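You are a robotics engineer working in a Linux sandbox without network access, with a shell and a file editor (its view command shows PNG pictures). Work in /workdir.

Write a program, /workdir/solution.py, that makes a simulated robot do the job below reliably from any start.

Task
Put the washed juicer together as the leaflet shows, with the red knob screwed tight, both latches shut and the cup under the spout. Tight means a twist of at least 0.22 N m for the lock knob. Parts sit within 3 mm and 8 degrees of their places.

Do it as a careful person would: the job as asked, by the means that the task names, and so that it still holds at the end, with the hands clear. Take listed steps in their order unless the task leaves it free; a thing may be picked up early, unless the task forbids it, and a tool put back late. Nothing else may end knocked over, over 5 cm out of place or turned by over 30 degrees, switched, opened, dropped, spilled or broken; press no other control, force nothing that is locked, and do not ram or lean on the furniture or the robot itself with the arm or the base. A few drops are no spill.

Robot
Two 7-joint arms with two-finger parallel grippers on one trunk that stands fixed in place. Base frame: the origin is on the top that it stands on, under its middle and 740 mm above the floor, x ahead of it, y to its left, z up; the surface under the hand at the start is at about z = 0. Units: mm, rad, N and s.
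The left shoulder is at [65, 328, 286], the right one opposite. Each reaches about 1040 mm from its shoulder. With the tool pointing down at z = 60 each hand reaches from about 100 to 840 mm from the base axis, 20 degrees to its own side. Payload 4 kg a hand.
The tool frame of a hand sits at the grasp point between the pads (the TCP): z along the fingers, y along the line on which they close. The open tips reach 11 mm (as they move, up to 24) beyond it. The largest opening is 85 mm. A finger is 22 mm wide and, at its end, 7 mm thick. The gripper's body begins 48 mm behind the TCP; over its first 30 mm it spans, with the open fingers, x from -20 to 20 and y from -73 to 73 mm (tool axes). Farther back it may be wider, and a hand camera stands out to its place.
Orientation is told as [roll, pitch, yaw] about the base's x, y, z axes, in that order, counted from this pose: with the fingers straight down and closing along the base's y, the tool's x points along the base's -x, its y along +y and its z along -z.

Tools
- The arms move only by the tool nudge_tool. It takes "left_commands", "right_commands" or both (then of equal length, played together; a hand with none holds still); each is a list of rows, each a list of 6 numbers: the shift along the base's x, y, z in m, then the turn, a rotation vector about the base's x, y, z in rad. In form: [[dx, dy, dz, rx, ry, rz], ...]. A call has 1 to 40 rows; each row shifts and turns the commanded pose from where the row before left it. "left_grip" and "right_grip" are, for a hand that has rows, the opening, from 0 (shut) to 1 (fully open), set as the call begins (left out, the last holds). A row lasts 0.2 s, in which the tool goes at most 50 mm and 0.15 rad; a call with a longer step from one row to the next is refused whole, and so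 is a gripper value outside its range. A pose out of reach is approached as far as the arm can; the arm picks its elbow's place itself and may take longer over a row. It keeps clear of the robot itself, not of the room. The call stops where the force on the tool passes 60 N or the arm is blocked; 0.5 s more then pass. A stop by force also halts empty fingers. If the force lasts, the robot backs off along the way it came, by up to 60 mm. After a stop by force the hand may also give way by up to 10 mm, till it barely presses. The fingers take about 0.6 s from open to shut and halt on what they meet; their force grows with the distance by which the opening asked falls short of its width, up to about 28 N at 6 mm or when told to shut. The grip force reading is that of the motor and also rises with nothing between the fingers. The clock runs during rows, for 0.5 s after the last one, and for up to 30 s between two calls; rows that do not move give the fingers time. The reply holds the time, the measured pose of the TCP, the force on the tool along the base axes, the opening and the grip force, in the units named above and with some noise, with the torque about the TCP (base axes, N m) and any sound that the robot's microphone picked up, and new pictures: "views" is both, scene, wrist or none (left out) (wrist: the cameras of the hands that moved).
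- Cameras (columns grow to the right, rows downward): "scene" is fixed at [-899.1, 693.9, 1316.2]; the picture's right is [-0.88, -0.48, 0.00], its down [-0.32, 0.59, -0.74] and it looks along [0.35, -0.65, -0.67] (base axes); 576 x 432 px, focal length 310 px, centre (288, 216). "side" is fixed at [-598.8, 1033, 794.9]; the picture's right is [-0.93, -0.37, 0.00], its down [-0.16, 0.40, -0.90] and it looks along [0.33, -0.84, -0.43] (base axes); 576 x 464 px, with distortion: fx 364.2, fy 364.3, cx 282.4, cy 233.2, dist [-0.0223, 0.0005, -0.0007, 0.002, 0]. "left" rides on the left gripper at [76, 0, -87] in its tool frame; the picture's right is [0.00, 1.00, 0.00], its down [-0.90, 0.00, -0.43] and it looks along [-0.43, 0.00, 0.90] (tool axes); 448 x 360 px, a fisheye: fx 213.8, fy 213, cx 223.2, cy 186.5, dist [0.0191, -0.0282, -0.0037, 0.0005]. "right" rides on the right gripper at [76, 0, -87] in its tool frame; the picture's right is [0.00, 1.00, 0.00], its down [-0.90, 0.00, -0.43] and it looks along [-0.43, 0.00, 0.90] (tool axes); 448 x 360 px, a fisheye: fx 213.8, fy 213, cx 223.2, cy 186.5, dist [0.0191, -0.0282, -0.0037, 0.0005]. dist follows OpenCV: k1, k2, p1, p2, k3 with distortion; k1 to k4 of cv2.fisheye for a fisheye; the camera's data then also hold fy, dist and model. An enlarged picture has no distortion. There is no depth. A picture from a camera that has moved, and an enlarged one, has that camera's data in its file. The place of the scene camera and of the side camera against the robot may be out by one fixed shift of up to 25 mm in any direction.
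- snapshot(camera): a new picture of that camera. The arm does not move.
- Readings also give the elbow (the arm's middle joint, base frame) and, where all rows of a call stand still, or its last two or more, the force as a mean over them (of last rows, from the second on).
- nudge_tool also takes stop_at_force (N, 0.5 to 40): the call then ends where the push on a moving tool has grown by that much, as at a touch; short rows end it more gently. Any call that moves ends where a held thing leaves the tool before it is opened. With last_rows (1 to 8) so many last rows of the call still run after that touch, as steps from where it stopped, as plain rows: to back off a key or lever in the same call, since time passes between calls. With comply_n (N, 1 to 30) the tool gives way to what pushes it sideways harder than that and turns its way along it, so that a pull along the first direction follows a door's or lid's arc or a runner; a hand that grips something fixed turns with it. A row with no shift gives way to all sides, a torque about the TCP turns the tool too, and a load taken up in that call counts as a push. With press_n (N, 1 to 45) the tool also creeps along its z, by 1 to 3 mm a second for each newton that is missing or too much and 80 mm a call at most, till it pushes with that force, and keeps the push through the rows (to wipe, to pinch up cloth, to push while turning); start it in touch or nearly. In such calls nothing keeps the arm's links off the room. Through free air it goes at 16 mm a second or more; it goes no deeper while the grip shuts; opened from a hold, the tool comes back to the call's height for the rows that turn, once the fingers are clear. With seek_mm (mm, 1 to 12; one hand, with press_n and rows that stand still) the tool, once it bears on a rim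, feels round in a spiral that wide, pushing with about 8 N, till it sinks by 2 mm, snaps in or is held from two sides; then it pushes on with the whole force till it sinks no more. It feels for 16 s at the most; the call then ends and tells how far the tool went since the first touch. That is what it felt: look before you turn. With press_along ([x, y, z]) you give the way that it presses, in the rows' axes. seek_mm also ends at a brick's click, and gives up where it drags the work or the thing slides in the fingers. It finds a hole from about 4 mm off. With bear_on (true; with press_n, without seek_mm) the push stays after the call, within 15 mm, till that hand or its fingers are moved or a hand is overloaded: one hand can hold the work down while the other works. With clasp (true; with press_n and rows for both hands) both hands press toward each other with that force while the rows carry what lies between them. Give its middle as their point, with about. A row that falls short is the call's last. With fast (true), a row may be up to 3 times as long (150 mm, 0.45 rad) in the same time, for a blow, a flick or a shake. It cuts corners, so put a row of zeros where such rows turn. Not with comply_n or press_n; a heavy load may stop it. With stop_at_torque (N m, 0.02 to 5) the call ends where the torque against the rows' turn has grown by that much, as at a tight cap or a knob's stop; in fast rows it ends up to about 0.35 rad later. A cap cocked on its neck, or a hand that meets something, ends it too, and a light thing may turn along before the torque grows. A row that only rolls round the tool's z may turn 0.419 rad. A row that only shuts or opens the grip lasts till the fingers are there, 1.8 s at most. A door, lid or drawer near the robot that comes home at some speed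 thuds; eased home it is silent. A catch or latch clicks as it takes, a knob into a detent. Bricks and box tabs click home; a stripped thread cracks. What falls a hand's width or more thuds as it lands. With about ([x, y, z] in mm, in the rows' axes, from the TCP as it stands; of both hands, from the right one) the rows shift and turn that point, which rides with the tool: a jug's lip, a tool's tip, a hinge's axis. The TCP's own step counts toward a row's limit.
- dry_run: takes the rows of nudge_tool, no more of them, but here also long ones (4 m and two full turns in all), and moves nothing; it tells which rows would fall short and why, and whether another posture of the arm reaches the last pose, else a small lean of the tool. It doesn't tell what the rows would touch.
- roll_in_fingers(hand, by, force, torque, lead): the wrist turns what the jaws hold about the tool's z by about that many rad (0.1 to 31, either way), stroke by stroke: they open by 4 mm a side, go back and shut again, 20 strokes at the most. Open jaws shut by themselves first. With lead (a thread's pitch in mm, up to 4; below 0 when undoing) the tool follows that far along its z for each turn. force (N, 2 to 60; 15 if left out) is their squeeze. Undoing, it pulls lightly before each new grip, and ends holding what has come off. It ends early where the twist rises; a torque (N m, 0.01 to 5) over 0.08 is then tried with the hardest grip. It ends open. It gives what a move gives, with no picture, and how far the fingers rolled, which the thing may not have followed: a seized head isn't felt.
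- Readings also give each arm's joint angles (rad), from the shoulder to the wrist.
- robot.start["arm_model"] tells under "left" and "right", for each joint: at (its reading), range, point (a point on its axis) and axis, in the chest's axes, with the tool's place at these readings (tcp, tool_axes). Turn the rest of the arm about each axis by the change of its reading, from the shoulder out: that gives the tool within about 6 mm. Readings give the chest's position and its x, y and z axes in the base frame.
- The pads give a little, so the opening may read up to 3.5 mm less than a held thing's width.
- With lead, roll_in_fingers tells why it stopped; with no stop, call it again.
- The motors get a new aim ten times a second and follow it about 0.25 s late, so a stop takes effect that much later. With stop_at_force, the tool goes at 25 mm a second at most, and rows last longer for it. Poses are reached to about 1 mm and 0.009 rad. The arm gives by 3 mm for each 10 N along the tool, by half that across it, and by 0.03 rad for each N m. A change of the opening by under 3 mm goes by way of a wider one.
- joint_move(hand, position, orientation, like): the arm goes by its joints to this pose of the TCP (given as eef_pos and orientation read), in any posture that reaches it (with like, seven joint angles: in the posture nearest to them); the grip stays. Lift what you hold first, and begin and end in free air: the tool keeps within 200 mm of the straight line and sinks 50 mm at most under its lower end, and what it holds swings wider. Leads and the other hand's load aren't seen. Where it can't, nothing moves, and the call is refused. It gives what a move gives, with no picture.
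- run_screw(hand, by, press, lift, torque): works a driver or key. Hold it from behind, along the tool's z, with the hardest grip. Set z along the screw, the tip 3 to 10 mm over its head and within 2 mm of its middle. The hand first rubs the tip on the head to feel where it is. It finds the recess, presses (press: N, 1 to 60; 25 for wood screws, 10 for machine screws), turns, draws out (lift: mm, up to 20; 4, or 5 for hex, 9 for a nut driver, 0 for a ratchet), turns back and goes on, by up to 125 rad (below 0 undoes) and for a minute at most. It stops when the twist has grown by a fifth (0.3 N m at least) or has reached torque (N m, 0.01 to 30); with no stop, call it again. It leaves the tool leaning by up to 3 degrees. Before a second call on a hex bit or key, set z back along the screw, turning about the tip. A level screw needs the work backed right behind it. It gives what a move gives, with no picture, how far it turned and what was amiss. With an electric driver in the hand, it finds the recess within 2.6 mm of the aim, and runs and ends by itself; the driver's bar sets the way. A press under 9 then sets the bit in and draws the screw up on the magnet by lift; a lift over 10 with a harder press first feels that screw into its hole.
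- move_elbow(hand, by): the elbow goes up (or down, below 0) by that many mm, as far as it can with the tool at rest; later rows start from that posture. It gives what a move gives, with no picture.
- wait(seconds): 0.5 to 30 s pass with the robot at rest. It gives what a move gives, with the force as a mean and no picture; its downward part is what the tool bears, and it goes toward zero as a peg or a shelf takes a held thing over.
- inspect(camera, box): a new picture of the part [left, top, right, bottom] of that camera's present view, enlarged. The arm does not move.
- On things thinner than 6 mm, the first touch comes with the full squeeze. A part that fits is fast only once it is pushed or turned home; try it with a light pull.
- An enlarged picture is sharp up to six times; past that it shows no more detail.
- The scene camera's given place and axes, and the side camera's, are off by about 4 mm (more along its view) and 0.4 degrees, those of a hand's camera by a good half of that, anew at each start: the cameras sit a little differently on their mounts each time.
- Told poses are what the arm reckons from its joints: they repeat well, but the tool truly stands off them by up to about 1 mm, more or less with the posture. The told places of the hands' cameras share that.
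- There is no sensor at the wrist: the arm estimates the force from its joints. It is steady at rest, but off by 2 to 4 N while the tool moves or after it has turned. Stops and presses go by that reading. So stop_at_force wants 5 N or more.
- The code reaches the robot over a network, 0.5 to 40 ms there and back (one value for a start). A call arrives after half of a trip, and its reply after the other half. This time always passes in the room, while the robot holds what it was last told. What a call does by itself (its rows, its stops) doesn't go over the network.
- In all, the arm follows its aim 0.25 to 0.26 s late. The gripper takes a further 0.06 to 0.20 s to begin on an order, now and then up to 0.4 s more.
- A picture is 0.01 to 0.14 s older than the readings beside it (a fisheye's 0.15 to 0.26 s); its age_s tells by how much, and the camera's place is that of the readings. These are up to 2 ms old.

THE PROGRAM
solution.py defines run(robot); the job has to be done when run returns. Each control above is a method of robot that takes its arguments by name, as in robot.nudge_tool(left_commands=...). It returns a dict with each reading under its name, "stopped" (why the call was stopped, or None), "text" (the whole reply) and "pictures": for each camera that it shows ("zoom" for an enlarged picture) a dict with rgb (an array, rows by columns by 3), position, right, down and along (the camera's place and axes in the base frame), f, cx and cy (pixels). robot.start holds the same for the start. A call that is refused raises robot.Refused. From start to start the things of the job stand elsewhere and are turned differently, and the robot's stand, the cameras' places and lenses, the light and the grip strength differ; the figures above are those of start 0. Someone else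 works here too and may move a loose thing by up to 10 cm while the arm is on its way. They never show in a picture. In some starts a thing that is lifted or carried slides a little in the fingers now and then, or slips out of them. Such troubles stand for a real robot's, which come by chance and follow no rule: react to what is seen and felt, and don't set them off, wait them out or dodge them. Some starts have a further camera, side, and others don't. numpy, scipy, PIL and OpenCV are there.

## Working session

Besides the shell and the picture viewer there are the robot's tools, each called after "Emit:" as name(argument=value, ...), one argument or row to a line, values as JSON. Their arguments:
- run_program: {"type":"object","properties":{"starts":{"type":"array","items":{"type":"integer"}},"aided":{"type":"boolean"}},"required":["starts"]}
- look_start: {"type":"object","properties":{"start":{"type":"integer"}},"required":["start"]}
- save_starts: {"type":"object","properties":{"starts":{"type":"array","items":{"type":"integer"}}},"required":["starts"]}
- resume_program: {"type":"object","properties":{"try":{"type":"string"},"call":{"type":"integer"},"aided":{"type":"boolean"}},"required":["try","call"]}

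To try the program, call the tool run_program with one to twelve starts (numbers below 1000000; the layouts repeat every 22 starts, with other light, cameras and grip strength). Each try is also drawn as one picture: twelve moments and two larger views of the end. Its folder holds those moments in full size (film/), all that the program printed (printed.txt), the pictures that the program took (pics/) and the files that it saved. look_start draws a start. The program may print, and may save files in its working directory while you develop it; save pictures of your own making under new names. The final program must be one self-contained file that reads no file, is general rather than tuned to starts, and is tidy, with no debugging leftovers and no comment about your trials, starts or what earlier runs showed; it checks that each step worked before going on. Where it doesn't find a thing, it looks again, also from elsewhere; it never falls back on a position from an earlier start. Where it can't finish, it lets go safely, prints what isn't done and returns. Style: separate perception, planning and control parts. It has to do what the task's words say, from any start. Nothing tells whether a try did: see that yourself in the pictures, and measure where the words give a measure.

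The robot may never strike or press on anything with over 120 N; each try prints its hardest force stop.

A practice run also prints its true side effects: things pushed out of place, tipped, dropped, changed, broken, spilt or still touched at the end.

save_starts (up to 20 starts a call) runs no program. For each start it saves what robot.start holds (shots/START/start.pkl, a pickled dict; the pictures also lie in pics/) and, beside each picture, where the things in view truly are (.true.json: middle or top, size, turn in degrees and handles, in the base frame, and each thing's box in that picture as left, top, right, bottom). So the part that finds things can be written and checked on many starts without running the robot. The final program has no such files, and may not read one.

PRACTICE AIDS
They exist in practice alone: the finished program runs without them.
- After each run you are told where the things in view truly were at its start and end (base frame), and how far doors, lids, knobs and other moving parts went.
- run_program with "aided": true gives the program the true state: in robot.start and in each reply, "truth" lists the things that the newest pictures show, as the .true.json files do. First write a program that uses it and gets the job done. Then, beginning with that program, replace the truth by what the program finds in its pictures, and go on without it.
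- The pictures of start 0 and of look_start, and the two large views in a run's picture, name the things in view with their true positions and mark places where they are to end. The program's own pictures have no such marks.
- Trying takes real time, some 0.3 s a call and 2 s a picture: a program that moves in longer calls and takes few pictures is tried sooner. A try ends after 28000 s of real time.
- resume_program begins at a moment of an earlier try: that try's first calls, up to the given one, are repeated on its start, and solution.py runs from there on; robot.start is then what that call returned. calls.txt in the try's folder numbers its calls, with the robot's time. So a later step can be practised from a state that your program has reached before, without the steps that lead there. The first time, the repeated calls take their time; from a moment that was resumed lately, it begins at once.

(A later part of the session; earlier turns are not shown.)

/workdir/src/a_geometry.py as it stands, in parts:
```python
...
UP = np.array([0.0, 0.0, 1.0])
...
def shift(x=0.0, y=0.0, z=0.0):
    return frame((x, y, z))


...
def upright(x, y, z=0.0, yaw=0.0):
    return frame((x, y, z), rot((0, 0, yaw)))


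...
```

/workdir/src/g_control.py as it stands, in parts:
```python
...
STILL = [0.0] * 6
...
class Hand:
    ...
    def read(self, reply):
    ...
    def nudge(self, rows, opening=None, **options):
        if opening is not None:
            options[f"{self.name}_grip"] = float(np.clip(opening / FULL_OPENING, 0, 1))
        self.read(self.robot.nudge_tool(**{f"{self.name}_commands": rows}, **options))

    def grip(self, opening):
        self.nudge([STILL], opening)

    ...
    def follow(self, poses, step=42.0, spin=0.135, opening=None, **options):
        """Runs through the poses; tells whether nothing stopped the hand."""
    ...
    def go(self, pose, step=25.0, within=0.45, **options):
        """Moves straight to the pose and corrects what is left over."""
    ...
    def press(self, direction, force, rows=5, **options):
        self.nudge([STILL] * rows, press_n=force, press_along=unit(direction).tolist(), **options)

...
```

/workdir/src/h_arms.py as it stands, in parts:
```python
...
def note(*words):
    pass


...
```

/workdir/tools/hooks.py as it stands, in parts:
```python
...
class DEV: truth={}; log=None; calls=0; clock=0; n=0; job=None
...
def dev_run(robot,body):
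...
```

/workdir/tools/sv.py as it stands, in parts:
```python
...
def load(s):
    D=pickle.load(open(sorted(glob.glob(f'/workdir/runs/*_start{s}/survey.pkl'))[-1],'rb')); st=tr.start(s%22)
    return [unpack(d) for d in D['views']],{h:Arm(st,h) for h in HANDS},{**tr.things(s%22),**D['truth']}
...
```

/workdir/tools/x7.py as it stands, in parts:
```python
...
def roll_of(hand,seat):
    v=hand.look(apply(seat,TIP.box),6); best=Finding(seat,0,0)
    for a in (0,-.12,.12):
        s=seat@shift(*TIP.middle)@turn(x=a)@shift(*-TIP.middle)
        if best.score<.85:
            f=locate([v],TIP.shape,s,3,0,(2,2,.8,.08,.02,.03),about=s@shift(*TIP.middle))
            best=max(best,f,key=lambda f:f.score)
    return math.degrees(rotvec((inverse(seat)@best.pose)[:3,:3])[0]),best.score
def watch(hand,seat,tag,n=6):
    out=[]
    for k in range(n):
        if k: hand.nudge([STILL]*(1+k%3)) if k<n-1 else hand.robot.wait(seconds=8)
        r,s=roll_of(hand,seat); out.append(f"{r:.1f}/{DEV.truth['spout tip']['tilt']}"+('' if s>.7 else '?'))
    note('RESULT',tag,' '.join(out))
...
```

```bash
cd /workdir; cat tools/hooks.py tools/build.py tools/ed.py tools/c1.py tools/endst.py; grep RESULT runs/028*/log.txt | cut -c1-200
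```

```text
# ---- dev hooks
import sys, time, pickle, json, glob, traceback, re, resource
cv2.setNumThreads(1)
np.set_printoptions(precision=2, suppress=True, linewidth=200)
NAMES={'juicer motor unit':(MOTOR,(-28,36.5)),'juice bowl':(BOWL,(-18,40)),'pulp drawer':(DRAWER,(0,13)),'tasting cup':(CUP,(0,0)),'lock knob':(KNOB,(0,0)),'drive coupling':(COUPLING,(0,0)),'mesh basket':(BASKET,(0,0)),'food pusher':(PUSHER,(0,0)),'seal collar':(COLLAR,(0,0)),'feed dish':(DISH,(0,0)),'spout tip':(TIP,(0,0)),'juicer cover':(COVER,(0,40))}
TRUE_NAME={p.name:(n,o) for n,(p,o) in NAMES.items()}
class DEV: truth={}; log=None; calls=0; clock=0; n=0; job=None
class Proxy:
    def __init__(s,r):
        s._r=r; s.start=dict(r.start); s.Refused=r.Refused; s._see(r.start)
        if 'left' not in (s.start.get('pictures') or {}) or 'right' not in s.start['pictures']:
            s.start['pictures']={h:r.snapshot(camera=h)['pictures'][h] for h in HANDS}
            old=pickle.load(open(f'/workdir/shots/{start_number()%22}/start.pkl','rb'))
            for k in old:
                if k not in s.start: s.start[k]=old[k]; print('lacks',k)
    def _see(s,r):
        for t in r.get('truth',[]): DEV.truth[t['name']]=dict(t,call=DEV.calls)
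        DEV.clock=r.get('clock',DEV.clock)
    def __getattr__(s,n):
        def f(**k):
            a={x:(f'{len(v)}rows sum{np.round(np.sum(v,0)*[1e3,1e3,1e3,1,1,1],2).tolist()}' if x.endswith('commands') else np.round(v,2).tolist() if not isinstance(v,str) else v) for x,v in k.items()}
            try: r=getattr(s._r,n)(**k)
            except s.Refused as e:
                DEV.calls+=1; DEV.log.write(f'      . {DEV.calls} {n} {a} REFUSED {e}\n'); raise
            DEV.calls+=1; s._see(r)
            h=k.get('hand') or ('left' if 'left_commands' in k else 'right')
            extra={x:v for x,v in r.items() if x not in('text','pictures','truth','clock') and not x.startswith(('left_','right_','chest')) and v is not None}
            rd='' if h+'_eef_pos' not in r else f"p{np.array(r[h+'_eef_pos'])} F{np.array(r[h+'_contact_force'])} T{np.array(r[h+'_ft_torque'])} w{r[h+'_width']}/{r[h+'_grip_force']} q{np.array(r[h+'_joint angles'])}"
            if n=='inspect': extra=''
            DEV.log.write(f'      . {DEV.calls} t{DEV.clock} {n} {a} {rd} {extra}\n'); DEV.log.flush()
            return r
        return f
def true_err(part,pose):
    n,off=TRUE_NAME.get(part.name,(0,0)); t=DEV.truth.get(n)
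    if t is None: return ''
    c=apply(pose,(-off[0],-off[1],t['size'][2]/2)); y=wrap(yaw_of(pose)-math.radians(t['yaw']),part.period) if part.period else 0
    return f"err{c-t['centre']} yaw{math.degrees(y):.1f} tilt{math.degrees(tilt_of(pose)):.1f}/{t['tilt']} age{DEV.calls-t['call']}"
def note(*w):
    if w[0]=='revisit' and not w[2].points: return
    out=[]; part=None
    for x in w:
        if isinstance(x,Part): part=x; out.append(x.name)
        elif isinstance(x,Finding) and x.pose is None: out.append('-')
        elif isinstance(x,Finding): out.append(f"#{DEV.n} at{x.pose[:3,3]} s{x.score:.2f} n{x.points} {true_err(part,x.pose) if part else ''}")
        elif isinstance(x,float): out.append(f'{x:.3f}')
        else: out.append(str(x).replace('\n',' '))
    DEV.log.write(f'[{DEV.calls} t{DEV.clock:.0f} c{time.process_time():.0f}] '+' '.join(out)+'\n'); DEV.log.flush()
def overlay(v,shape,pose,others):
    im=v.rgb.copy(); t=Trace(v,shape,pose,others)
    if len(t):
        for p,s in zip(t.drawn(pose)[1],t.support(pose)): im[int(round(p[1])),int(round(p[0]))]=(0,255,255) if s>.5 else (255,0,255)
    return im
def pack(v): return dict(png=cv2.imencode('.png',v.rgb)[1],f=v.f,cx=v.centre[0],cy=v.centre[1],told=v.told,mount=v.mount.copy(),blockers=v.blockers.astype(np.float32))
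_locate=locate
def locate(views,shape,pose,span,swing,loose,others=None,about=None,enough=SURE):
    r=_locate(views,shape,pose,span,swing,loose,others,about,enough)
    if sys._getframe(2).f_code.co_name in('<listcomp>','recognise') or sys._getframe(1).f_code.co_name=='locate_held': return r
    return keep(r,views,shape,pose,others,span,swing,loose,about)
_held=locate_held
def locate_held(view,part,pose,tool): return keep(_held(view,part,pose,tool),[view],part.shape,pose,None,about=tool)
_seated=locate_seated
def locate_seated(views,part,seat,others): return keep(_seated(views,part,seat,others),views,part.shape,seat,others)
_scan=Lookout.scan
def scan(self,st):
    V=_scan(self,st); pickle.dump(dict(views=[pack(v) for v in V],truth=DEV.truth,things={n:p for n,(s,p) in self.scene.things.items()},assembly=self.scene.assembly),open(f'scan{DEV.calls:04d}.pkl','wb')); return V
Lookout.scan=scan
def keep(r,views,shape,pose,others,span=0,swing=0,loose=None,about=None):
    DEV.n+=1
    os.makedirs('fits',exist_ok=True)
    name=[p.name for p in PARTS+(MOTOR,) if p.shape is shape]
    pickle.dump(dict(views=[pack(v) for v in views],shape=name[0] if name else vars(shape),pose=pose,span=span,swing=swing,loose=loose,others=None if others is None else others.astype(np.float32),about=about,result=tuple(r),truth=DEV.truth,
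        caller=sys._getframe(1).f_code.co_name,things={n:p for n,(s,p) in DEV.job.scene.things.items()},tools={n:(h.tool,h.width) for n,h in DEV.job.arms.hands.items()}),open(f'fits/{DEV.n:03d}.pkl','wb'))
    for k,v in enumerate(views): cv2.imwrite(f'fits/{DEV.n:03d}{"abcdefgh"[k%8]}.png',overlay(v,shape,r.pose,others)[...,::-1])
    return r
def tpose(t,off=(0,0)): return upright(*t['centre'][:2],0,math.radians(t['yaw']))@shift(*off)
def saved_truth(s):
    T={}
    for f in glob.glob(f'/workdir/shots/{s}/pics/*.true.json'):
        for t in json.load(open(f))['things']: T[t['name']]=t
    return T
def start_number(): return int(os.getcwd().split('start')[-1].split('_')[0])
def report():
    T=DEV.truth
    if 'juicer motor unit' not in T: return
    DEV.log.write('TRUTH '+json.dumps(T)+'\n')
def dev_run(robot,body):
    DEV.log=open('log.txt','w'); robot=Proxy(robot); t0=time.time()
    try:
        DEV.job=job=Job(robot); body(job)
    except Exception as e:
        DEV.log.write(traceback.format_exc()); print('EXC',repr(e)[:150])
    try: report()
    except Exception as e: print('report',repr(e))
    print(f'clock {DEV.clock:.0f} real {time.time()-t0:.0f} cpu {time.process_time():.0f} mem {resource.getrusage(0).ru_maxrss>>10}')
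"""python3 tools/build.py [hook file]  -> solution.py"""
import sys,glob,re
out=[]
for f in sorted(glob.glob('/workdir/src/[a-z]_*.py')):
    s=re.sub(r'^from [a-z]_\w+ import \*\n','',open(f).read(),flags=re.M).strip('\n'); out.append(s)
s='\n\n\n'.join(out)+'\n'
if len(sys.argv)>1:
    s="import os\nos.environ['OMP_NUM_THREADS']=os.environ['OPENBLAS_NUM_THREADS']='1'\n"+s
    for h in sys.argv[1:]: s+='\n\n'+open(f'/workdir/tools/{h}.py').read()
else:
    s=re.sub(r'^def note\(.*\n    pass\n\n\n','',s,flags=re.M)
    s=re.sub(r'^ *note\(.*\n','',s,flags=re.M)
open('/workdir/solution.py','w').write(s); compile(s,'solution.py','exec'); print(len(s.splitlines()),'lines')
def sub(f,a,b):
    f='/workdir/src/'+[x for x in __import__('os').listdir('/workdir/src') if x.startswith(f+'_')][0] if len(f)==1 else f
    s=open(f).read(); assert s.count(a)==1,(f,s.count(a),a); open(f,'w').write(s.replace(a,b))
"""re-run seat checks offline: c1.py 'run glob' part names"""
from sc import *
import re
BY={p.name:p for p in PARTS+(MOTOR,)}
def scene_from(things,upto):
    sc=Scene.__new__(Scene); sc.things={}; sc.clutter=np.zeros((0,3)); sc.assembly=[MOTOR.name]
    for n,p in things.items():
        sh=BY[n].shape if n in BY else LATCH if 'latch' in n else LEAFLET.shape if 'leaflet' in n else MAST if n=='mast' else ARM_FOOT if 'foot' in n else None
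        if sh is not None: sc.things[n]=(sh,p)
    sc.assembly+=['latch 1','latch -1']+[p.name for p in PARTS[:PARTS.index(upto)]]
    return sc
def checks(pattern,names):
    for d in sorted(glob.glob('/workdir/runs/'+pattern)):
        for m in re.finditer(r'\] check (.*?) #(\d+)',open(d+'/log.txt').read()):
            if m[1] in names:
                try: yield d.split('/')[-1],int(m[2]),BY[m[1]],pickle.load(open(f'{d}/fits/{int(m[2]):03d}.pkl','rb'))
                except FileNotFoundError: pass
if __name__=='__main__':
  for run,n,part,D in checks(sys.argv[1],sys.argv[2].split(',')):
    V=[unpack(v) for v in D['views']]; out=[]
    for mode in ('old','nocup'):
        sc=scene_from(D['things'],part); motor=sc.pose(MOTOR); motor=upright(*motor[:2,3],0,yaw_of(motor))
        if mode=='nocup' and CUP.name in sc.assembly: sc.things[CUP.name]=(CUP.shape.plain(),sc.pose(CUP))
        f=locate(V,sc.assembly_shape(),motor,8,.04,(4,4,.35,.002,.002,.03),sc.solids(motor[:3,3],sc.assembly))
        sc.move(MOTOR,f.pose); seat=sc.nearest_seat(part,sc.pose(part))
        r=locate_seated(V,part,seat,sc.solids(seat[:3,3],[part.name]))
        d,a=gap(seat@shift(*part.middle),r.pose@shift(*part.middle))
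        out.append(f"a{f.score:.2f} s{r.score:.2f} {(inverse(seat)@r.pose@shift(*part.middle))[:3,3]-part.middle} d{d:.1f} a{a:.3f}")
    print(run,n,part.name[:6],' | '.join(out),flush=True)
"""true end state against the seats: endst.py 'run glob' [v]"""
from common import *
import glob,json,collections
W=collections.defaultdict(list)
for d in sorted(glob.glob('/workdir/runs/'+sys.argv[1])):
    L=[l for l in open(d+'/log.txt') if l.startswith('TRUTH')]
    if not L: continue
    T=json.loads(L[-1][6:])
    if T['food pusher']['centre'][2]<190: print(d[-12:],'unfinished'); continue
    M=tpose(T['juicer motor unit'],NAMES['juicer motor unit'][1]); P={MOTOR:M}; bad=[]
    for p in PARTS:
        n=[k for k,v in NAMES.items() if v[0] is p][0]; t=T[n]; P[p]=P[p.mate]@p.seat
        c=apply(inverse(M),(upright(*t['centre'],math.radians(t['yaw']))@shift(*NAMES[n][1],-t['size'][2]/2))[:3,3])-apply(inverse(M),P[p][:3,3])
        ref=T['drive coupling']['yaw'] if p is BASKET else T['juicer motor unit']['yaw']
        y=math.degrees(wrap(math.radians(t['yaw']-ref),p.period)) if p.period else 0
        W[p.name].append([*c,np.linalg.norm(c),t['tilt'],y])
        if np.linalg.norm(c)>2.9 or t['tilt']>5 or abs(y)>5: bad.append(f"{p.name} {np.round(c,1)} t{t['tilt']} y{y:.0f}")
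    if len(sys.argv)>2: print(d[-12:],'tip',T['spout tip']['tilt'],[T[k]['now'] for k in T if 'latch' in k],bad)
np.set_printoptions(precision=1,suppress=True,linewidth=200)
for n,v in W.items(): v=np.array(v); print(f'{n:12}',len(v),'mean',v.mean(0),'min',v.min(0),'max',v.max(0))
[15 t352 c3] RESULT A -6.1/0 -6.1/5 -6.3/1 -1.0/6 -0.5/4 -1.1/5
[36 t376 c3] RESULT B -1.5/1 -1.4/1 -1.4/1 -1.4/1 -1.4/1 -1.4/1
[57 t401 c5] RESULT C -5.8/8 -4.0/7 -5.5/8 -7.0/4 -8.2/6 -7.5/5
[80 t428 c5] RESULT D -5.7/6 -5.6/6 -5.6/6 -5.6/6 -5.6/6 -5.6/6
[100 t451 c6] RESULT A 2.1/4 0.3/4 3.4/3 -0.0/1 3.0/0 1.7/0
[119 t474 c7] RESULT B -0.8/4 1.5/1 1.0/6 6.1/1 5.6/4 5.8/3
[140 t500 c7] RESULT C -0.2/0 -0.2/0 -0.2/0 -0.2/0 -0.2/0 -0.2/0
[161 t525 c8] RESULT D 0.4/0 0.4/0 0.4/0 0.4/0 0.4/0 0.4/0
[181 t548 c9] RESULT A 2.2/5 0.2/5 3.9/4 2.0/0 4.5/0 2.9/0
[202 t572 c9] RESULT B -0.3/6 0.4/3 -0.3/6 5.0/6 0.1/6 0.5/5
[223 t598 c10] RESULT C 1.7/2 1.9/2 1.8/2 1.8/2 1.8/2 1.8/2
[246 t625 c11] RESULT D -2.2/1 -1.4/2 -2.1/2 -0.5/1 -1.8/0 -1.0/1
```

```bash
cd /workdir; grep -n "spout tip" runs/026_start105/log.txt | cut -c1-260 | head -20; sed -n '/ 178 t/,/ 192 t/p' runs/026_start105/log.txt | cut -c1-330; cat runs/026_start105/printed.txt | cut -c1-300; ls runs/026_start105; python3 - <<'E'
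import json,glob
for f in glob.glob('/workdir/shots/0/pics/*scene*.true.json'):
    d=json.load(open(f))
    for k,v in d.items():
        if k!='things': print(k,str(v)[:1500])
    for t in d['things']:
        if 'tip' in t['name'] or 'cup' in t['name'] or 'motor' in t['name']: print(t)
E
```

```text
51:[36 t53 c69] found spout tip #0 at[171.86 151.27   0.  ] s0.73 n68 err[-4.14  0.27 -0.5 ] yaw0.6 tilt0.0/0 age0 0.000
228:[161 t293 c113] plan spout tip right 41 [ 0.  0. 95.] [ 0.    0.   27.72] [ 0.  0. -1.] 25 [[  1.93 -30.99  59.97]  [  1.89 -30.94  -0.03]] 41 True
237:[166 t307 c114] sight spout tip #30 at[175.52 151.38   0.58] s0.87 n256 err[-0.46  0.36  0.08] yaw-0.5 tilt0.1/0 age0
241:[168 t309 c114] sight spout tip #32 at[175.51 151.87  -0.7 ] s0.90 n322 err[-0.49  0.84 -1.2 ] yaw-0.5 tilt0.1/0 age0
249:[174 t317 c115] load spout tip #33 at[177.   152.35  95.05] s0.80 n231 err[-1.25  0.27 -0.46] yaw-1.0 tilt1.2/0 age0 slid [ 0.14 -0.07 -0.56] [0.53 1.24 0.48] 24.800
253:[177 t323 c116] load spout tip #34 at[ 410.16 -335.1   163.22] s0.93 n234 err[-0.78  0.83 -0.28] yaw-0.6 tilt0.4/1 age0 slid [ 0.69  0.56 -1.04] [0.54 0.87 0.42] 24.800
264:[184 t334 c118] in spout tip #35 at[ 410.17 -302.83  102.82] s0.00 n0 err[0.14 0.21 0.32] yaw-0.2 tilt0.2/1 age0 [0.77 0.51 0.47] [ 0.6 -2.4  0.1]  
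266:[185 t335 c118] pressed spout tip #35 at[ 410.08 -302.77  102.93] s0.00 n0 err[0.09 0.38 0.43] yaw-0.5 tilt0.7/0 age0 [0.77 0.81 0.57] [  0.5 -13.5   0.4]  
273:[190 t339 c120] check spout tip #37 at[ 409.19 -303.97  102.63] s0.97 n361 err[ 0.58 -0.88  1.13] yaw-0.2 tilt1.9/7 age0 [ 0.38  0.08 -0.18] 0.603 0.032
602:TRUTH {"juicer motor unit": {"name": "juicer motor unit", "centre": [368.0, -233.0, 72.0], "size": [230.0, 231.0, 144.0], "yaw": -86.0, "tilt": 0, "foot_top_z": [0.0, 144.0], "call": 407}, "pulp drawer": {"name": "pulp drawer", "centre": [278.0, -212.0, 49
      . 178 t323.2 inspect {'camera': 'right', 'box': [148, 140, 341, 333]}  
      . 179 t323.2 inspect {'camera': 'right', 'box': [171, 168, 273, 270]}  
[179 t323 c118] assembly motor unit #35 at[ 402.76 -202.55   -0.36] s0.64 n554 err[ 0.38  0.1  -0.27] yaw-0.0 tilt0.1/0 age0
[179 t323 c118] mate bowl #35 at[ 402.79 -202.49   94.6 ] s0.75 n160 err[ 0.05  0.02 -0.84] yaw-0.3 tilt0.1/0 age0
[179 t323 c118] aim 1.657 0.009
      . 180 t325.9 nudge_tool {'right_commands': '1rows sum[0.96, 1.0, -0.9, -0.01, -0.01, 0.01]'} p[ 411.9 -333.8  189. ] F[-1.5 -0.6 -2.5] T[-0.16 -0.25 -0.18] w24.8/36.9 q[-0.02  0.26  0.01  1.98 -0.03  0.91 -1.45] {"right joints allow a turn about the tool's z of": [1.745, -5.934]}
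      . 181 t329.2 nudge_tool {'right_commands': '14rows sum[-0.19, 0.35, -60.0, -0.0, 0.01, -0.0]', 'stop_at_force': 12} p[ 411.9 -334.1  128.8] F[ 2.8 -1.5  0.3] T[0.2  0.5  0.27] w24.8/37.3 q[-0.01  0.37  0.02  2.07 -0.03  0.72 -1.45] {"right joints allow a turn about the tool's z of": [2.793, -5.76]}
      . 182 t329.9 nudge_tool {'right_commands': '1rows sum[-0.19, 0.65, 0.2, 0.0, -0.0, 0.01]', 'stop_at_force': 12} p[ 411.4 -333.   129.2] F[-2.6  0.  -0.3] T[ 0.11 -0.43 -0.09] w24.8/36.8 q[-0.01  0.37  0.02  2.07 -0.03  0.72 -1.45] {"right joints allow a turn about the tool's z of": [2.793, -5.76]}
      . 183 t330.6 nudge_tool {'right_commands': '1rows sum[0.31, -0.45, -0.2, 0.0, -0.0, -0.0]', 'stop_at_force': 12} p[ 411.5 -333.6  129. ] F[-1.   1.3  0. ] T[-0.2  -0.06 -0.06] w24.8/36.2 q[-0.02  0.37  0.02  2.07 -0.04  0.71 -1.44] {"right joints allow a turn about the tool's z of": [2.793, -5.76]}
      . 184 t333.7 nudge_tool {'right_commands': '13rows sum[-1.79, 33.09, -0.0, -0.0, 0.0, 0.0]', 'stop_at_force': 10} p[ 410.6 -302.   129.5] F[ 0.6 -2.4  0.1] T[-0.2  -0.03  0.11] w24.8/36.6 q[ 0.08  0.37  0.02  2.07 -0.03  0.71 -1.54] {"right joints allow a turn about the tool's z of": [2.793, -5.934]}
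[184 t334 c118] in spout tip #35 at[ 410.17 -302.83  102.82] s0.00 n0 err[0.14 0.21 0.32] yaw-0.2 tilt0.2/1 age0 [0.77 0.51 0.47] [ 0.6 -2.4  0.1]  
      . 185 t335.2 nudge_tool {'right_commands': '5rows sum[0.0, 0.0, 0.0, 0.0, 0.0, 0.0]', 'press_n': 12.0, 'press_along': [-0.06, 1.0, 0.0]} p[ 410.6 -301.7  129.6] F[  0.5 -13.5   0.4] T[-0.09  0.12  0.17] w24.8/36.7 q[ 0.09  0.37  0.02  2.07 -0.02  0.72 -1.56] {"right joints allow a turn about the tool's z of": [2.793, -5.93
[185 t335 c118] pressed spout tip #35 at[ 410.08 -302.77  102.93] s0.00 n0 err[0.09 0.38 0.43] yaw-0.5 tilt0.7/0 age0 [0.77 0.81 0.57] [  0.5 -13.5   0.4]  
      . 186 t336.6 nudge_tool {'right_commands': '1rows sum[0.0, 0.0, 0.0, 0.0, 0.0, 0.0]', 'right_grip': 0.48} p[ 410.7 -301.9  129.6] F[ 0.7 -1.5  0.1] T[0.12 0.09 0.07] w41.2/0.1 q[ 0.09  0.37  0.02  2.07 -0.02  0.72 -1.56] {"right joints allow a turn about the tool's z of": [2.793, -5.934]}
      . 187 t337.9 nudge_tool {'right_commands': '4rows sum[0.07, -0.01, 26.0, 0.0, 0.0, 0.0]'} p[ 410.  -295.5  155.4] F[ 2.3  0.1 -1.6] T[0.   0.43 0.06] w41.2/0.1 q[ 0.09  0.31  0.02  2.04 -0.03  0.8  -1.56] {"right joints allow a turn about the tool's z of": [2.793, -5.934]}
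      . 188 t339.0 nudge_tool {'right_commands': '3rows sum[0.77, -6.41, 45.2, -0.01, 0.0, -0.0]'} p[ 410.8 -302.2  200.9] F[-0.4 -0.1 -2.1] T[ 0.04 -0.14 -0.01] w41.2/0.0 q[ 0.1   0.24  0.03  1.96 -0.01  0.95 -1.56] {"right joints allow a turn about the tool's z of": [1.571, -5.934]}
      . 189 t339.0 inspect {'camera': 'right', 'box': [147, 126, 346, 327]}  
      . 190 t339.0 inspect {'camera': 'right', 'box': [189, 146, 257, 214]}  
[190 t339 c120] assembly motor unit #36 at[ 402.58 -202.93    0.08] s0.62 n697 err[ 0.16 -0.25  0.17] yaw-0.0 tilt0.1/0 age0
[190 t339 c120] check spout tip #37 at[ 409.19 -303.97  102.63] s0.97 n361 err[ 0.58 -0.88  1.13] yaw-0.2 tilt1.9/7 age0 [ 0.38  0.08 -0.18] 0.603 0.032
[190 t339 c123] plan seal collar right 72 [ 0.  0. 95.] [ 0.04 -0.01 23.34] [-0.17  0.04 -0.98] 56 [[ 0.04  0.13 62.  ]] 72 True
      . 191 t346.8 joint_move {'hand': 'right', 'position': [161.31, -97.67, 180.26], 'orientation': [0.0, -0.15, 2.69], 'like': [0.98, 0.07, 0.0, 2.27, -0.2, 0.83, -1.29]} p[161.  -97.9 180.1] F[ 2.5 -0.1 -0.3] T[0.07 0.31 0.17] w41.2/0.0 q[ 0.85  0.07 -0.13  2.27 -0.19  0.83 -1.29] {}
      . 192 t348.3 joint_move {'hand': 'right', 'position': [124.93, -40.21, 118.34], 'orientation': [0.0, -0.17, 2.88], 'like': [1.17, 0.31, 0.0, 2.26, -0.3, 0.62, -1.18]} p[124.9 -40.4 118. ] F[ 3.3 -1.4  0.7] T[0.24 0.38 0.16] w41.2/0.0 q[ 1.16  0.31 -0.01  2.25 -0.29  0.62 -1.19] {}
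clock 844 real 2048 cpu 185 mem 293
calls.txt
film
film.png
fits
log.txt
pics
printed.txt
scan0036.pkl
solution.py
time_s 0.0
{'name': 'juicer motor unit', 'centre': [361.0, -184.0, 72.0], 'size': [230.0, 231.0, 144.0], 'yaw': -89.0, 'tilt': 0, 'foot_top_z': [0.0, 144.0], 'box': [150, 204, 189, 236]}
{'name': 'spout tip', 'centre': [122.0, 119.0, 13.0], 'size': [33.0, 25.0, 25.0], 'yaw': -122.0, 'tilt': 0, 'foot_top_z': [0.0, 25.0], 'box': [164, 268, 172, 276]}
{'name': 'tasting cup', 'centre': [174.0, -304.0, 40.0], 'size': [57.0, 57.0, 80.0], 'yaw': -82.0, 'tilt': 0, 'foot_top_z': [0.0, 80.0], 'box': [205, 208, 216, 223]}
```

```bash
cd /workdir; cat > tools/x8.py <<'E'
# practice only: does a harder push lock the tip?
exec(open('/workdir/tools/x7.py').read().split('def experiment')[0])
def experiment(job):
    hand=job.arms.hands['right']; tool=hand.tool.copy()
    hand.robot.inspect(camera='right',box=[180,150,270,250])
    seat=upright(410.1,-302.8,102.6,math.radians(-85.6)); inward=-seat[:3,0]
    for f in (12,16,20,25,30):
        hand.press(inward,f,8); hand.robot.inspect(camera='right',box=[180,150,270,250])
        note('P',f,hand.tool[:3,3],hand.force,hand.heard,hand.stopped,DEV.truth['spout tip']['centre'],DEV.truth['juicer motor unit']['centre'],DEV.truth['juice bowl']['centre'],DEV.truth['juice bowl']['tilt'])
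    hand.grip(41); hand.follow([shift(z=25)@hand.tool],10); hand.follow([shift(z=30)@hand.tool],25); watch(hand,seat,'hard')
    hand.go(tool@shift(z=-20),within=1); hand.go(tool,5,.5); hand.grip(0)
    for k in range(4):
        hand.follow([shift(*-inward*1.5)@hand.tool],1); hand.robot.inspect(camera='right',box=[180,150,270,250])
        note('pull',hand.tool[:3,3],hand.force,hand.heard,DEV.truth['spout tip']['centre'])
def run(robot): dev_run(robot,experiment)
E
python3 tools/build.py hooks x8
```

```text
2665 lines
```

Emit:
resume_program(
  try="026_start105",
  call=185,
  aided=true,
)

```text
start 105: the program ran to its end; ended at 374 s after 39 calls; force stops 0; side effects: none; picture: runs/029_start105/film.png
truly, at the start (base frame, mm): juicer motor unit middle [368.0, -233.0, 72.0], turned -86.0 degrees; pulp drawer middle [133.0, -467.0, 39.0], turned 7.0 degrees; juice bowl middle [415.0, -468.0, 23.0], turned -90.0 degrees; seal collar middle [126.0, -41.0, 8.0], turned 132.0 degrees; drive coupling middle [138.0, -132.0, 8.0], turned -39.0 degrees; mesh basket middle [641.0, 3.0, 19.0], turned -55.0 degrees; juicer cover middle [443.0, 219.0, 40.0], turned -95.0 degrees; feed dish middle [365.0, 8.0, 15.0], turned -162.0 degrees; food pusher middle [106.0, 125.0, 43.0], turned 21.0 degrees; spout tip middle [176.0, 151.0, 13.0], turned -1.0 degrees; tasting cup middle [247.0, -518.0, 40.0], turned -149.0 degrees; lock knob middle [176.0, -253.0, 11.0], turned -178.0 degrees; right lid latch middle [342.0, -324.0, 106.0], turned to 30.0 degrees (shut 0.0, open 30.0); juicer leaflet middle [645.0, -341.0, 133.0], turned -89.0 degrees; left lid latch middle [327.0, -91.0, 106.0], turned to 30.0 degrees (shut 0.0, open 30.0);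 crank middle [249.0, 394.0, 13.0], turned -90.0 degrees
truly, at the end (base frame, mm): juicer motor unit middle [365.0, -192.0, 72.0], turned -82.0 degrees; juice bowl middle [360.0, -183.0, 118.0], turned -82.0 degrees; seal collar middle [126.0, -41.0, 8.0], turned 132.0 degrees; drive coupling middle [138.0, -132.0, 8.0], turned -39.0 degrees; mesh basket middle [641.0, 3.0, 19.0], turned -55.0 degrees; juicer cover middle [443.0, 219.0, 40.0], turned -95.0 degrees; feed dish middle [365.0, 8.0, 15.0], turned -162.0 degrees; food pusher middle [106.0, 125.0, 43.0], turned 21.0 degrees; spout tip middle [411.0, -261.0, 114.0], turned -82.0 degrees; tasting cup middle [413.0, -265.0, 48.0], turned -22.0 degrees; lock knob middle [176.0, -253.0, 11.0], turned -178.0 degrees; right lid latch middle [345.0, -284.0, 106.0], turned to 30.0 degrees (shut 0.0, open 30.0); juicer leaflet middle [645.0, -341.0, 133.0], turned -89.0 degrees; left lid latch middle [315.0, -53.0, 106.0], turned to 29.8 degrees (shut 0.0, open 30.0); thumb nut middle [195.0, 653.0, 8.0], turned -90.0 degrees; bridge bar middle [195.0, 743.0, 8.0], turned 0.0 degrees
truly, parts that move: right lid latch turns from 0 (shut) to 30 (open) degrees: 30 at the start, 30 to 30 on the way, 30 at the end; left lid latch turns from 0 (shut) to 30 (open) degrees: 30 at the start, 29.5 to 30 on the way, 29.8 at the end
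clock 374 real 124 cpu 5 mem 151
```

```bash
cd /workdir; grep -v "^      \." runs/029_start105/log.txt | grep -v "^TRUTH" | cut -c1-220; python3 tools/build.py hooks x1
```

```text
[3 t337 c2] P 12 [ 410.3 -301.5  129.6] [  0.9 -11.8  -0.3]   [410.0, -303.0, 115.0] [368.0, -233.0, 72.0] [364.0, -223.0, 118.0] 0
[5 t340 c2] P 16 [ 411.2 -300.6  129.6] [  1.5 -16.4   0.8]   [411.0, -302.0, 115.0] [369.0, -232.0, 72.0] [364.0, -222.0, 118.0] 0
[7 t342 c2] P 20 [ 412.7 -296.1  131. ] [  3.8 -17.8   1.6]   [412.0, -298.0, 117.0] [370.0, -229.0, 73.0] [365.0, -219.0, 119.0] 1
[9 t344 c2] P 25 [ 409.6 -280.8  129.9] [  2.3 -17.3   1.6]   [409.0, -282.0, 116.0] [367.0, -213.0, 72.0] [362.0, -204.0, 118.0] 0
[11 t346 c2] P 30 [ 409.9 -256.2  130.5] [  4.4 -16.5   0.3]   [410.0, -258.0, 116.0] [365.0, -191.0, 73.0] [360.0, -180.0, 120.0] 0
[25 t364 c5] RESULT hard -6.7/7? -6.5/6? -7.3/6? -6.7/7? -6.6/6? -7.0/3?
[31 t371 c5] pull [ 409.9 -302.4  129.5] [ 0.7  0.  -1.6]  [411.0, -261.0, 114.0]
[33 t372 c5] pull [ 410.7 -304.4  129.7] [ 1.6  0.1 -0.7]  [411.0, -261.0, 114.0]
[35 t373 c5] pull [ 410.7 -305.9  129.5] [ 0.   0.1 -0.3]  [411.0, -261.0, 114.0]
[37 t374 c5] pull [ 410.6 -307.8  129.4] [ 1.5  0.6 -0.4]  [411.0, -261.0, 114.0]
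2651 lines
```

```bash
cd /workdir; grep held runs/028*/log.txt | cut -c1-100; cat > tools/x8.py <<'E'
# practice only: ways of letting the tip go
exec(open('/workdir/tools/x7.py').read().split('def watch')[0])
def watch(hand,seat,tag,n=4):
    out=[]
    for k in range(n):
        if k: hand.nudge([STILL]*k)
        r,s=roll_of(hand,seat); out.append(f"{r:.1f}/{DEV.truth['spout tip']['tilt']}"+('' if s>.7 else '?'))
    note('RESULT',tag,' '.join(out))
def experiment(job):
    hand=job.arms.hands['right']; tool=hand.tool.copy(); rng=np.random.default_rng(1)
    hand.robot.inspect(camera='right',box=[180,150,270,250])
    seat=upright(410.1,-302.8,102.6,math.radians(-85.6)); inward=-seat[:3,0]
    def away():
        hand.follow([shift(z=25)@tool],10); hand.follow([shift(z=55)@tool],25)
    def F(): hand.press(-UP,5,3); note('f',hand.force,hand.tool[:3,3]); hand.grip(41)
    def G(): hand.press(-UP,5,3); note('f',hand.force,hand.tool[:3,3]); hand.grip(22.3); hand.grip(25.5); hand.grip(41)
    def H(): hand.grip(22.3); hand.grip(25.5); note('f',hand.force,hand.width); hand.grip(41)
    def I(): hand.follow([shift(z=-1.5)@hand.tool],1); note('f',hand.force,hand.tool[:3,3]); hand.grip(41)
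    first=True
    for rep in range(6):
        for style in (F,G,H,I):
            if not first:
                t=tool@shift(*rng.normal(0,.4,3))
                hand.go(t@shift(z=-20),within=1); hand.go(t,5,.5); hand.grip(0)
            first=False
            style(); away(); watch(hand,seat,style.__name__)
def run(robot): dev_run(robot,experiment)
E
python3 tools/build.py hooks x8
```

```text
[1 t335 c2] held [  0.5 -13.5   0.4] 0
[21 t359 c3] held [  1.4 -10.6  -0.2] 2
[40 t382 c3] held [ -0.7 -11.8   1.5] 0
[63 t408 c5] held [ -0.9 -12.2   0.7] 1
[86 t435 c5] held [  0.  -12.3   0.4] 1
[104 t457 c6] held [ -0.8 -13.6   2.2] 1
[123 t480 c7] held [  3.  -12.2   1.9] 1
[144 t505 c7] held [  1.6 -12.2   0.9] 0
[167 t532 c8] held [ -0.3 -12.4   1.9] 1
[187 t555 c9] held [  1.6 -11.3   1.5] 1
[206 t578 c9] held [  1.3 -13.2   1.1] 1
[229 t605 c10] held [  0.6 -11.3   1.2] 0
2677 lines
```

Emit:
resume_program(
  try="026_start105",
  call=185,
  aided=true,
)

```text
start 105: the program ran to its end; ended at 658 s after 382 calls; force stops 0; side effects: none; picture: runs/030_start105/film.png
truly, at the start (base frame, mm): juicer motor unit middle [368.0, -233.0, 72.0], turned -86.0 degrees; pulp drawer middle [133.0, -467.0, 39.0], turned 7.0 degrees; juice bowl middle [415.0, -468.0, 23.0], turned -90.0 degrees; seal collar middle [126.0, -41.0, 8.0], turned 132.0 degrees; drive coupling middle [138.0, -132.0, 8.0], turned -39.0 degrees; mesh basket middle [641.0, 3.0, 19.0], turned -55.0 degrees; juicer cover middle [443.0, 219.0, 40.0], turned -95.0 degrees; feed dish middle [365.0, 8.0, 15.0], turned -162.0 degrees; food pusher middle [106.0, 125.0, 43.0], turned 21.0 degrees; spout tip middle [176.0, 151.0, 13.0], turned -1.0 degrees; tasting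 cup middle [247.0, -518.0, 40.0], turned -149.0 degrees; lock knob middle [176.0, -253.0, 11.0], turned -178.0 degrees; right lid latch middle [342.0, -324.0, 106.0], turned to 30.0 degrees (shut 0.0, open 30.0); juicer leaflet middle [645.0, -341.0, 133.0], turned -89.0 degrees; left lid latch middle [327.0, -91.0, 106.0], turned to 30.0 degrees (shut 0.0, open 30.0); crank middle [249.0, 394.0, 13.0], turned -90.0 degrees
truly, at the end (base frame, mm): juicer motor unit middle [368.0, -233.0, 72.0], turned -86.0 degrees; pulp drawer middle [278.0, -212.0, 49.0], turned -86.0 degrees; juice bowl middle [364.0, -223.0, 118.0], turned -86.0 degrees; seal collar middle [126.0, -41.0, 8.0], turned 132.0 degrees; drive coupling middle [138.0, -132.0, 8.0], turned -39.0 degrees; mesh basket middle [641.0, 3.0, 19.0], turned -55.0 degrees; juicer cover middle [443.0, 219.0, 40.0], turned -95.0 degrees; feed dish middle [365.0, 8.0, 15.0], turned -162.0 degrees; food pusher middle [106.0, 125.0, 43.0], turned 21.0 degrees; spout tip middle [409.0, -307.0, 114.0], turned -86.0 degrees; tasting cup middle [411.0, -309.0, 48.0], turned -25.0 degrees; lock knob middle [176.0, -253.0, 11.0], turned -178.0 degrees; right lid latch middle [343.0, -324.0, 106.0], turned to 30.0 degrees (shut 0.0, open 30.0); left lid latch middle [327.0, -91.0, 106.0], turned to 30.0 degrees (shut 0.0, open 30.0); juicer leaflet middle [645.0, -341.0, 133.0], turned -89.0 degrees; thumb nut middle [195.0, 653.0, 8.0], turned -90.0 degrees
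truly, parts that move: right lid latch turns from 0 (shut) to 30 (open) degrees: 30 at the start, 30 to 30 on the way, 30 at the end; left lid latch turns from 0 (shut) to 30 (open) degrees: 30 at the start, 30 to 30 on the way, 30 at the end
clock 658 real 831 cpu 17 mem 156
```

```bash
cd /workdir; grep -v "^      \." runs/030_start105/log.txt | grep -v "^TRUTH" | cut -c1-120; python3 tools/build.py hooks x1
```

```text
[2 t336 c2] f [  0.9 -13.8   3.2] [ 410.9 -301.6  128.6]
[12 t343 c2] RESULT F -0.7/7 -7.8/3 -0.1/5 -1.9/8
[16 t348 c2] f [ 0.4 -1.5  5.9] [ 410.7 -302.   129.2]
[28 t358 c4] RESULT G -7.9/8? -7.0/7 -8.4/8 -8.5/9
[35 t366 c4] f [1.  0.  0.3] 25.900
[45 t373 c4] RESULT H 2.7/2 3.0/5 2.8/5 2.3/5
[49 t378 c4] f [ 2.1 -0.8  2.9] [ 410.3 -301.   129.4]
[59 t385 c5] RESULT I -4.8/0 -0.1/5 -0.9/2 -0.2/5
[63 t390 c5] f [ 2.4 -0.3  4. ] [ 411.1 -302.5  128.1]
[73 t397 c5] RESULT F -5.8/0 -0.3/5 -1.0/2 -1.7/7
[78 t403 c5] f [ 2.5 -2.2  4.7] [ 411.  -302.2  128.5]
[90 t412 c6] RESULT G -4.8/8 -8.1/7? -5.2/8 -6.0/8
[99 t421 c6] f [1.3 0.  0. ] 25.200
[109 t428 c7] RESULT H 1.0/2 1.1/2 1.1/2 1.0/2
[113 t433 c7] f [ 0.3 -0.5  3.5] [ 410.3 -301.1  129.6]
[123 t439 c7] RESULT I -0.4/2 -1.6/2 -0.8/2 -1.6/2
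[129 t446 c7] f [ 1.  -0.5  4.4] [ 410.2 -301.4  128.1]
[139 t453 c8] RESULT F 1.2/3 -3.1/2 1.1/2 -2.0/3
[143 t458 c8] f [-0.5 -0.4  4.7] [ 411.3 -301.   129.4]
[155 t467 c8] RESULT G -4.2/8 -7.0/8 -6.7/8 -6.8/8
[162 t475 c8] f [-0.8  0.5 -1.1] 25.900
[172 t482 c9] RESULT H 0.5/1 0.6/1 0.6/1 0.6/1
[178 t488 c9] f [1.9 0.3 2.3] [ 410.8 -302.1  129.8]
[188 t494 c9] RESULT I 0.3/2 -2.1/0 -0.7/2 -2.2/1
[193 t500 c9] f [-0.3 -2.1  5.4] [ 411.  -302.5  128.3]
[203 t507 c10] RESULT F -7.2/1 -2.0/5 -5.4/2 -2.0/5
[209 t514 c10] f [ 0.1 -0.1  5.4] [ 410.9 -301.9  127.9]
[221 t524 c10] RESULT G -3.1/6 -6.9/6 -3.6/5 -3.2/7
[229 t532 c10] f [1.4 0.6 0. ] 25.200
[239 t538 c11] RESULT H -2.0/5 -3.9/4 -3.5/5 -3.7/3
[243 t543 c11] f [ 0.3 -0.3  3.2] [ 410.9 -301.2  130. ]
[253 t550 c11] RESULT I -2.2/5 -3.2/4 -3.7/4 -3.4/4
[257 t554 c11] f [ 1.5 -2.2  3.2] [ 411.1 -301.5  129.4]
[267 t561 c12] RESULT F -1.3/6 -6.0/2 -4.5/5 -6.2/2
[273 t568 c12] f [ 0.8 -0.8  3.3] [ 410.4 -301.9  127.1]
[285 t577 c13] RESULT G -3.0/6 -3.7/5 -4.0/6 -3.8/6
[292 t585 c13] f [ 0.2  0.2 -0.1] 25.600
[302 t591 c13] RESULT H -5.0/7 -4.9/7 -4.9/7 -4.9/7
[307 t597 c13] f [0.6 0.1 1.8] [ 410.8 -301.9  128.9]
[317 t603 c14] RESULT I -4.8/7 -4.7/7 -4.7/7 -4.7/7
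[323 t610 c14] f [ 0.3 -1.5  4.9] [ 411.6 -302.2  127.2]
[333 t617 c15] RESULT F 5.5/8 8.3/5 8.3/5 8.2/5
[339 t623 c15] f [ 0.1 -1.4  4.6] [ 410.8 -301.9  128.8]
[351 t634 c16] RESULT G -1.1/4? -3.8/6 -7.0/7? -4.2/8
[356 t640 c16] f [ 0.6 -0.1 -0.3] 25.200
[366 t646 c17] RESULT H -0.8/2 -2.0/4 -1.3/2 -0.5/3
[370 t652 c17] f [ 1.2 -0.2  3.4] [ 410.4 -302.   130.1]
[380 t658 c17] RESULT I -1.4/5 -5.1/6 -1.7/7 -3.3/7
2651 lines
```

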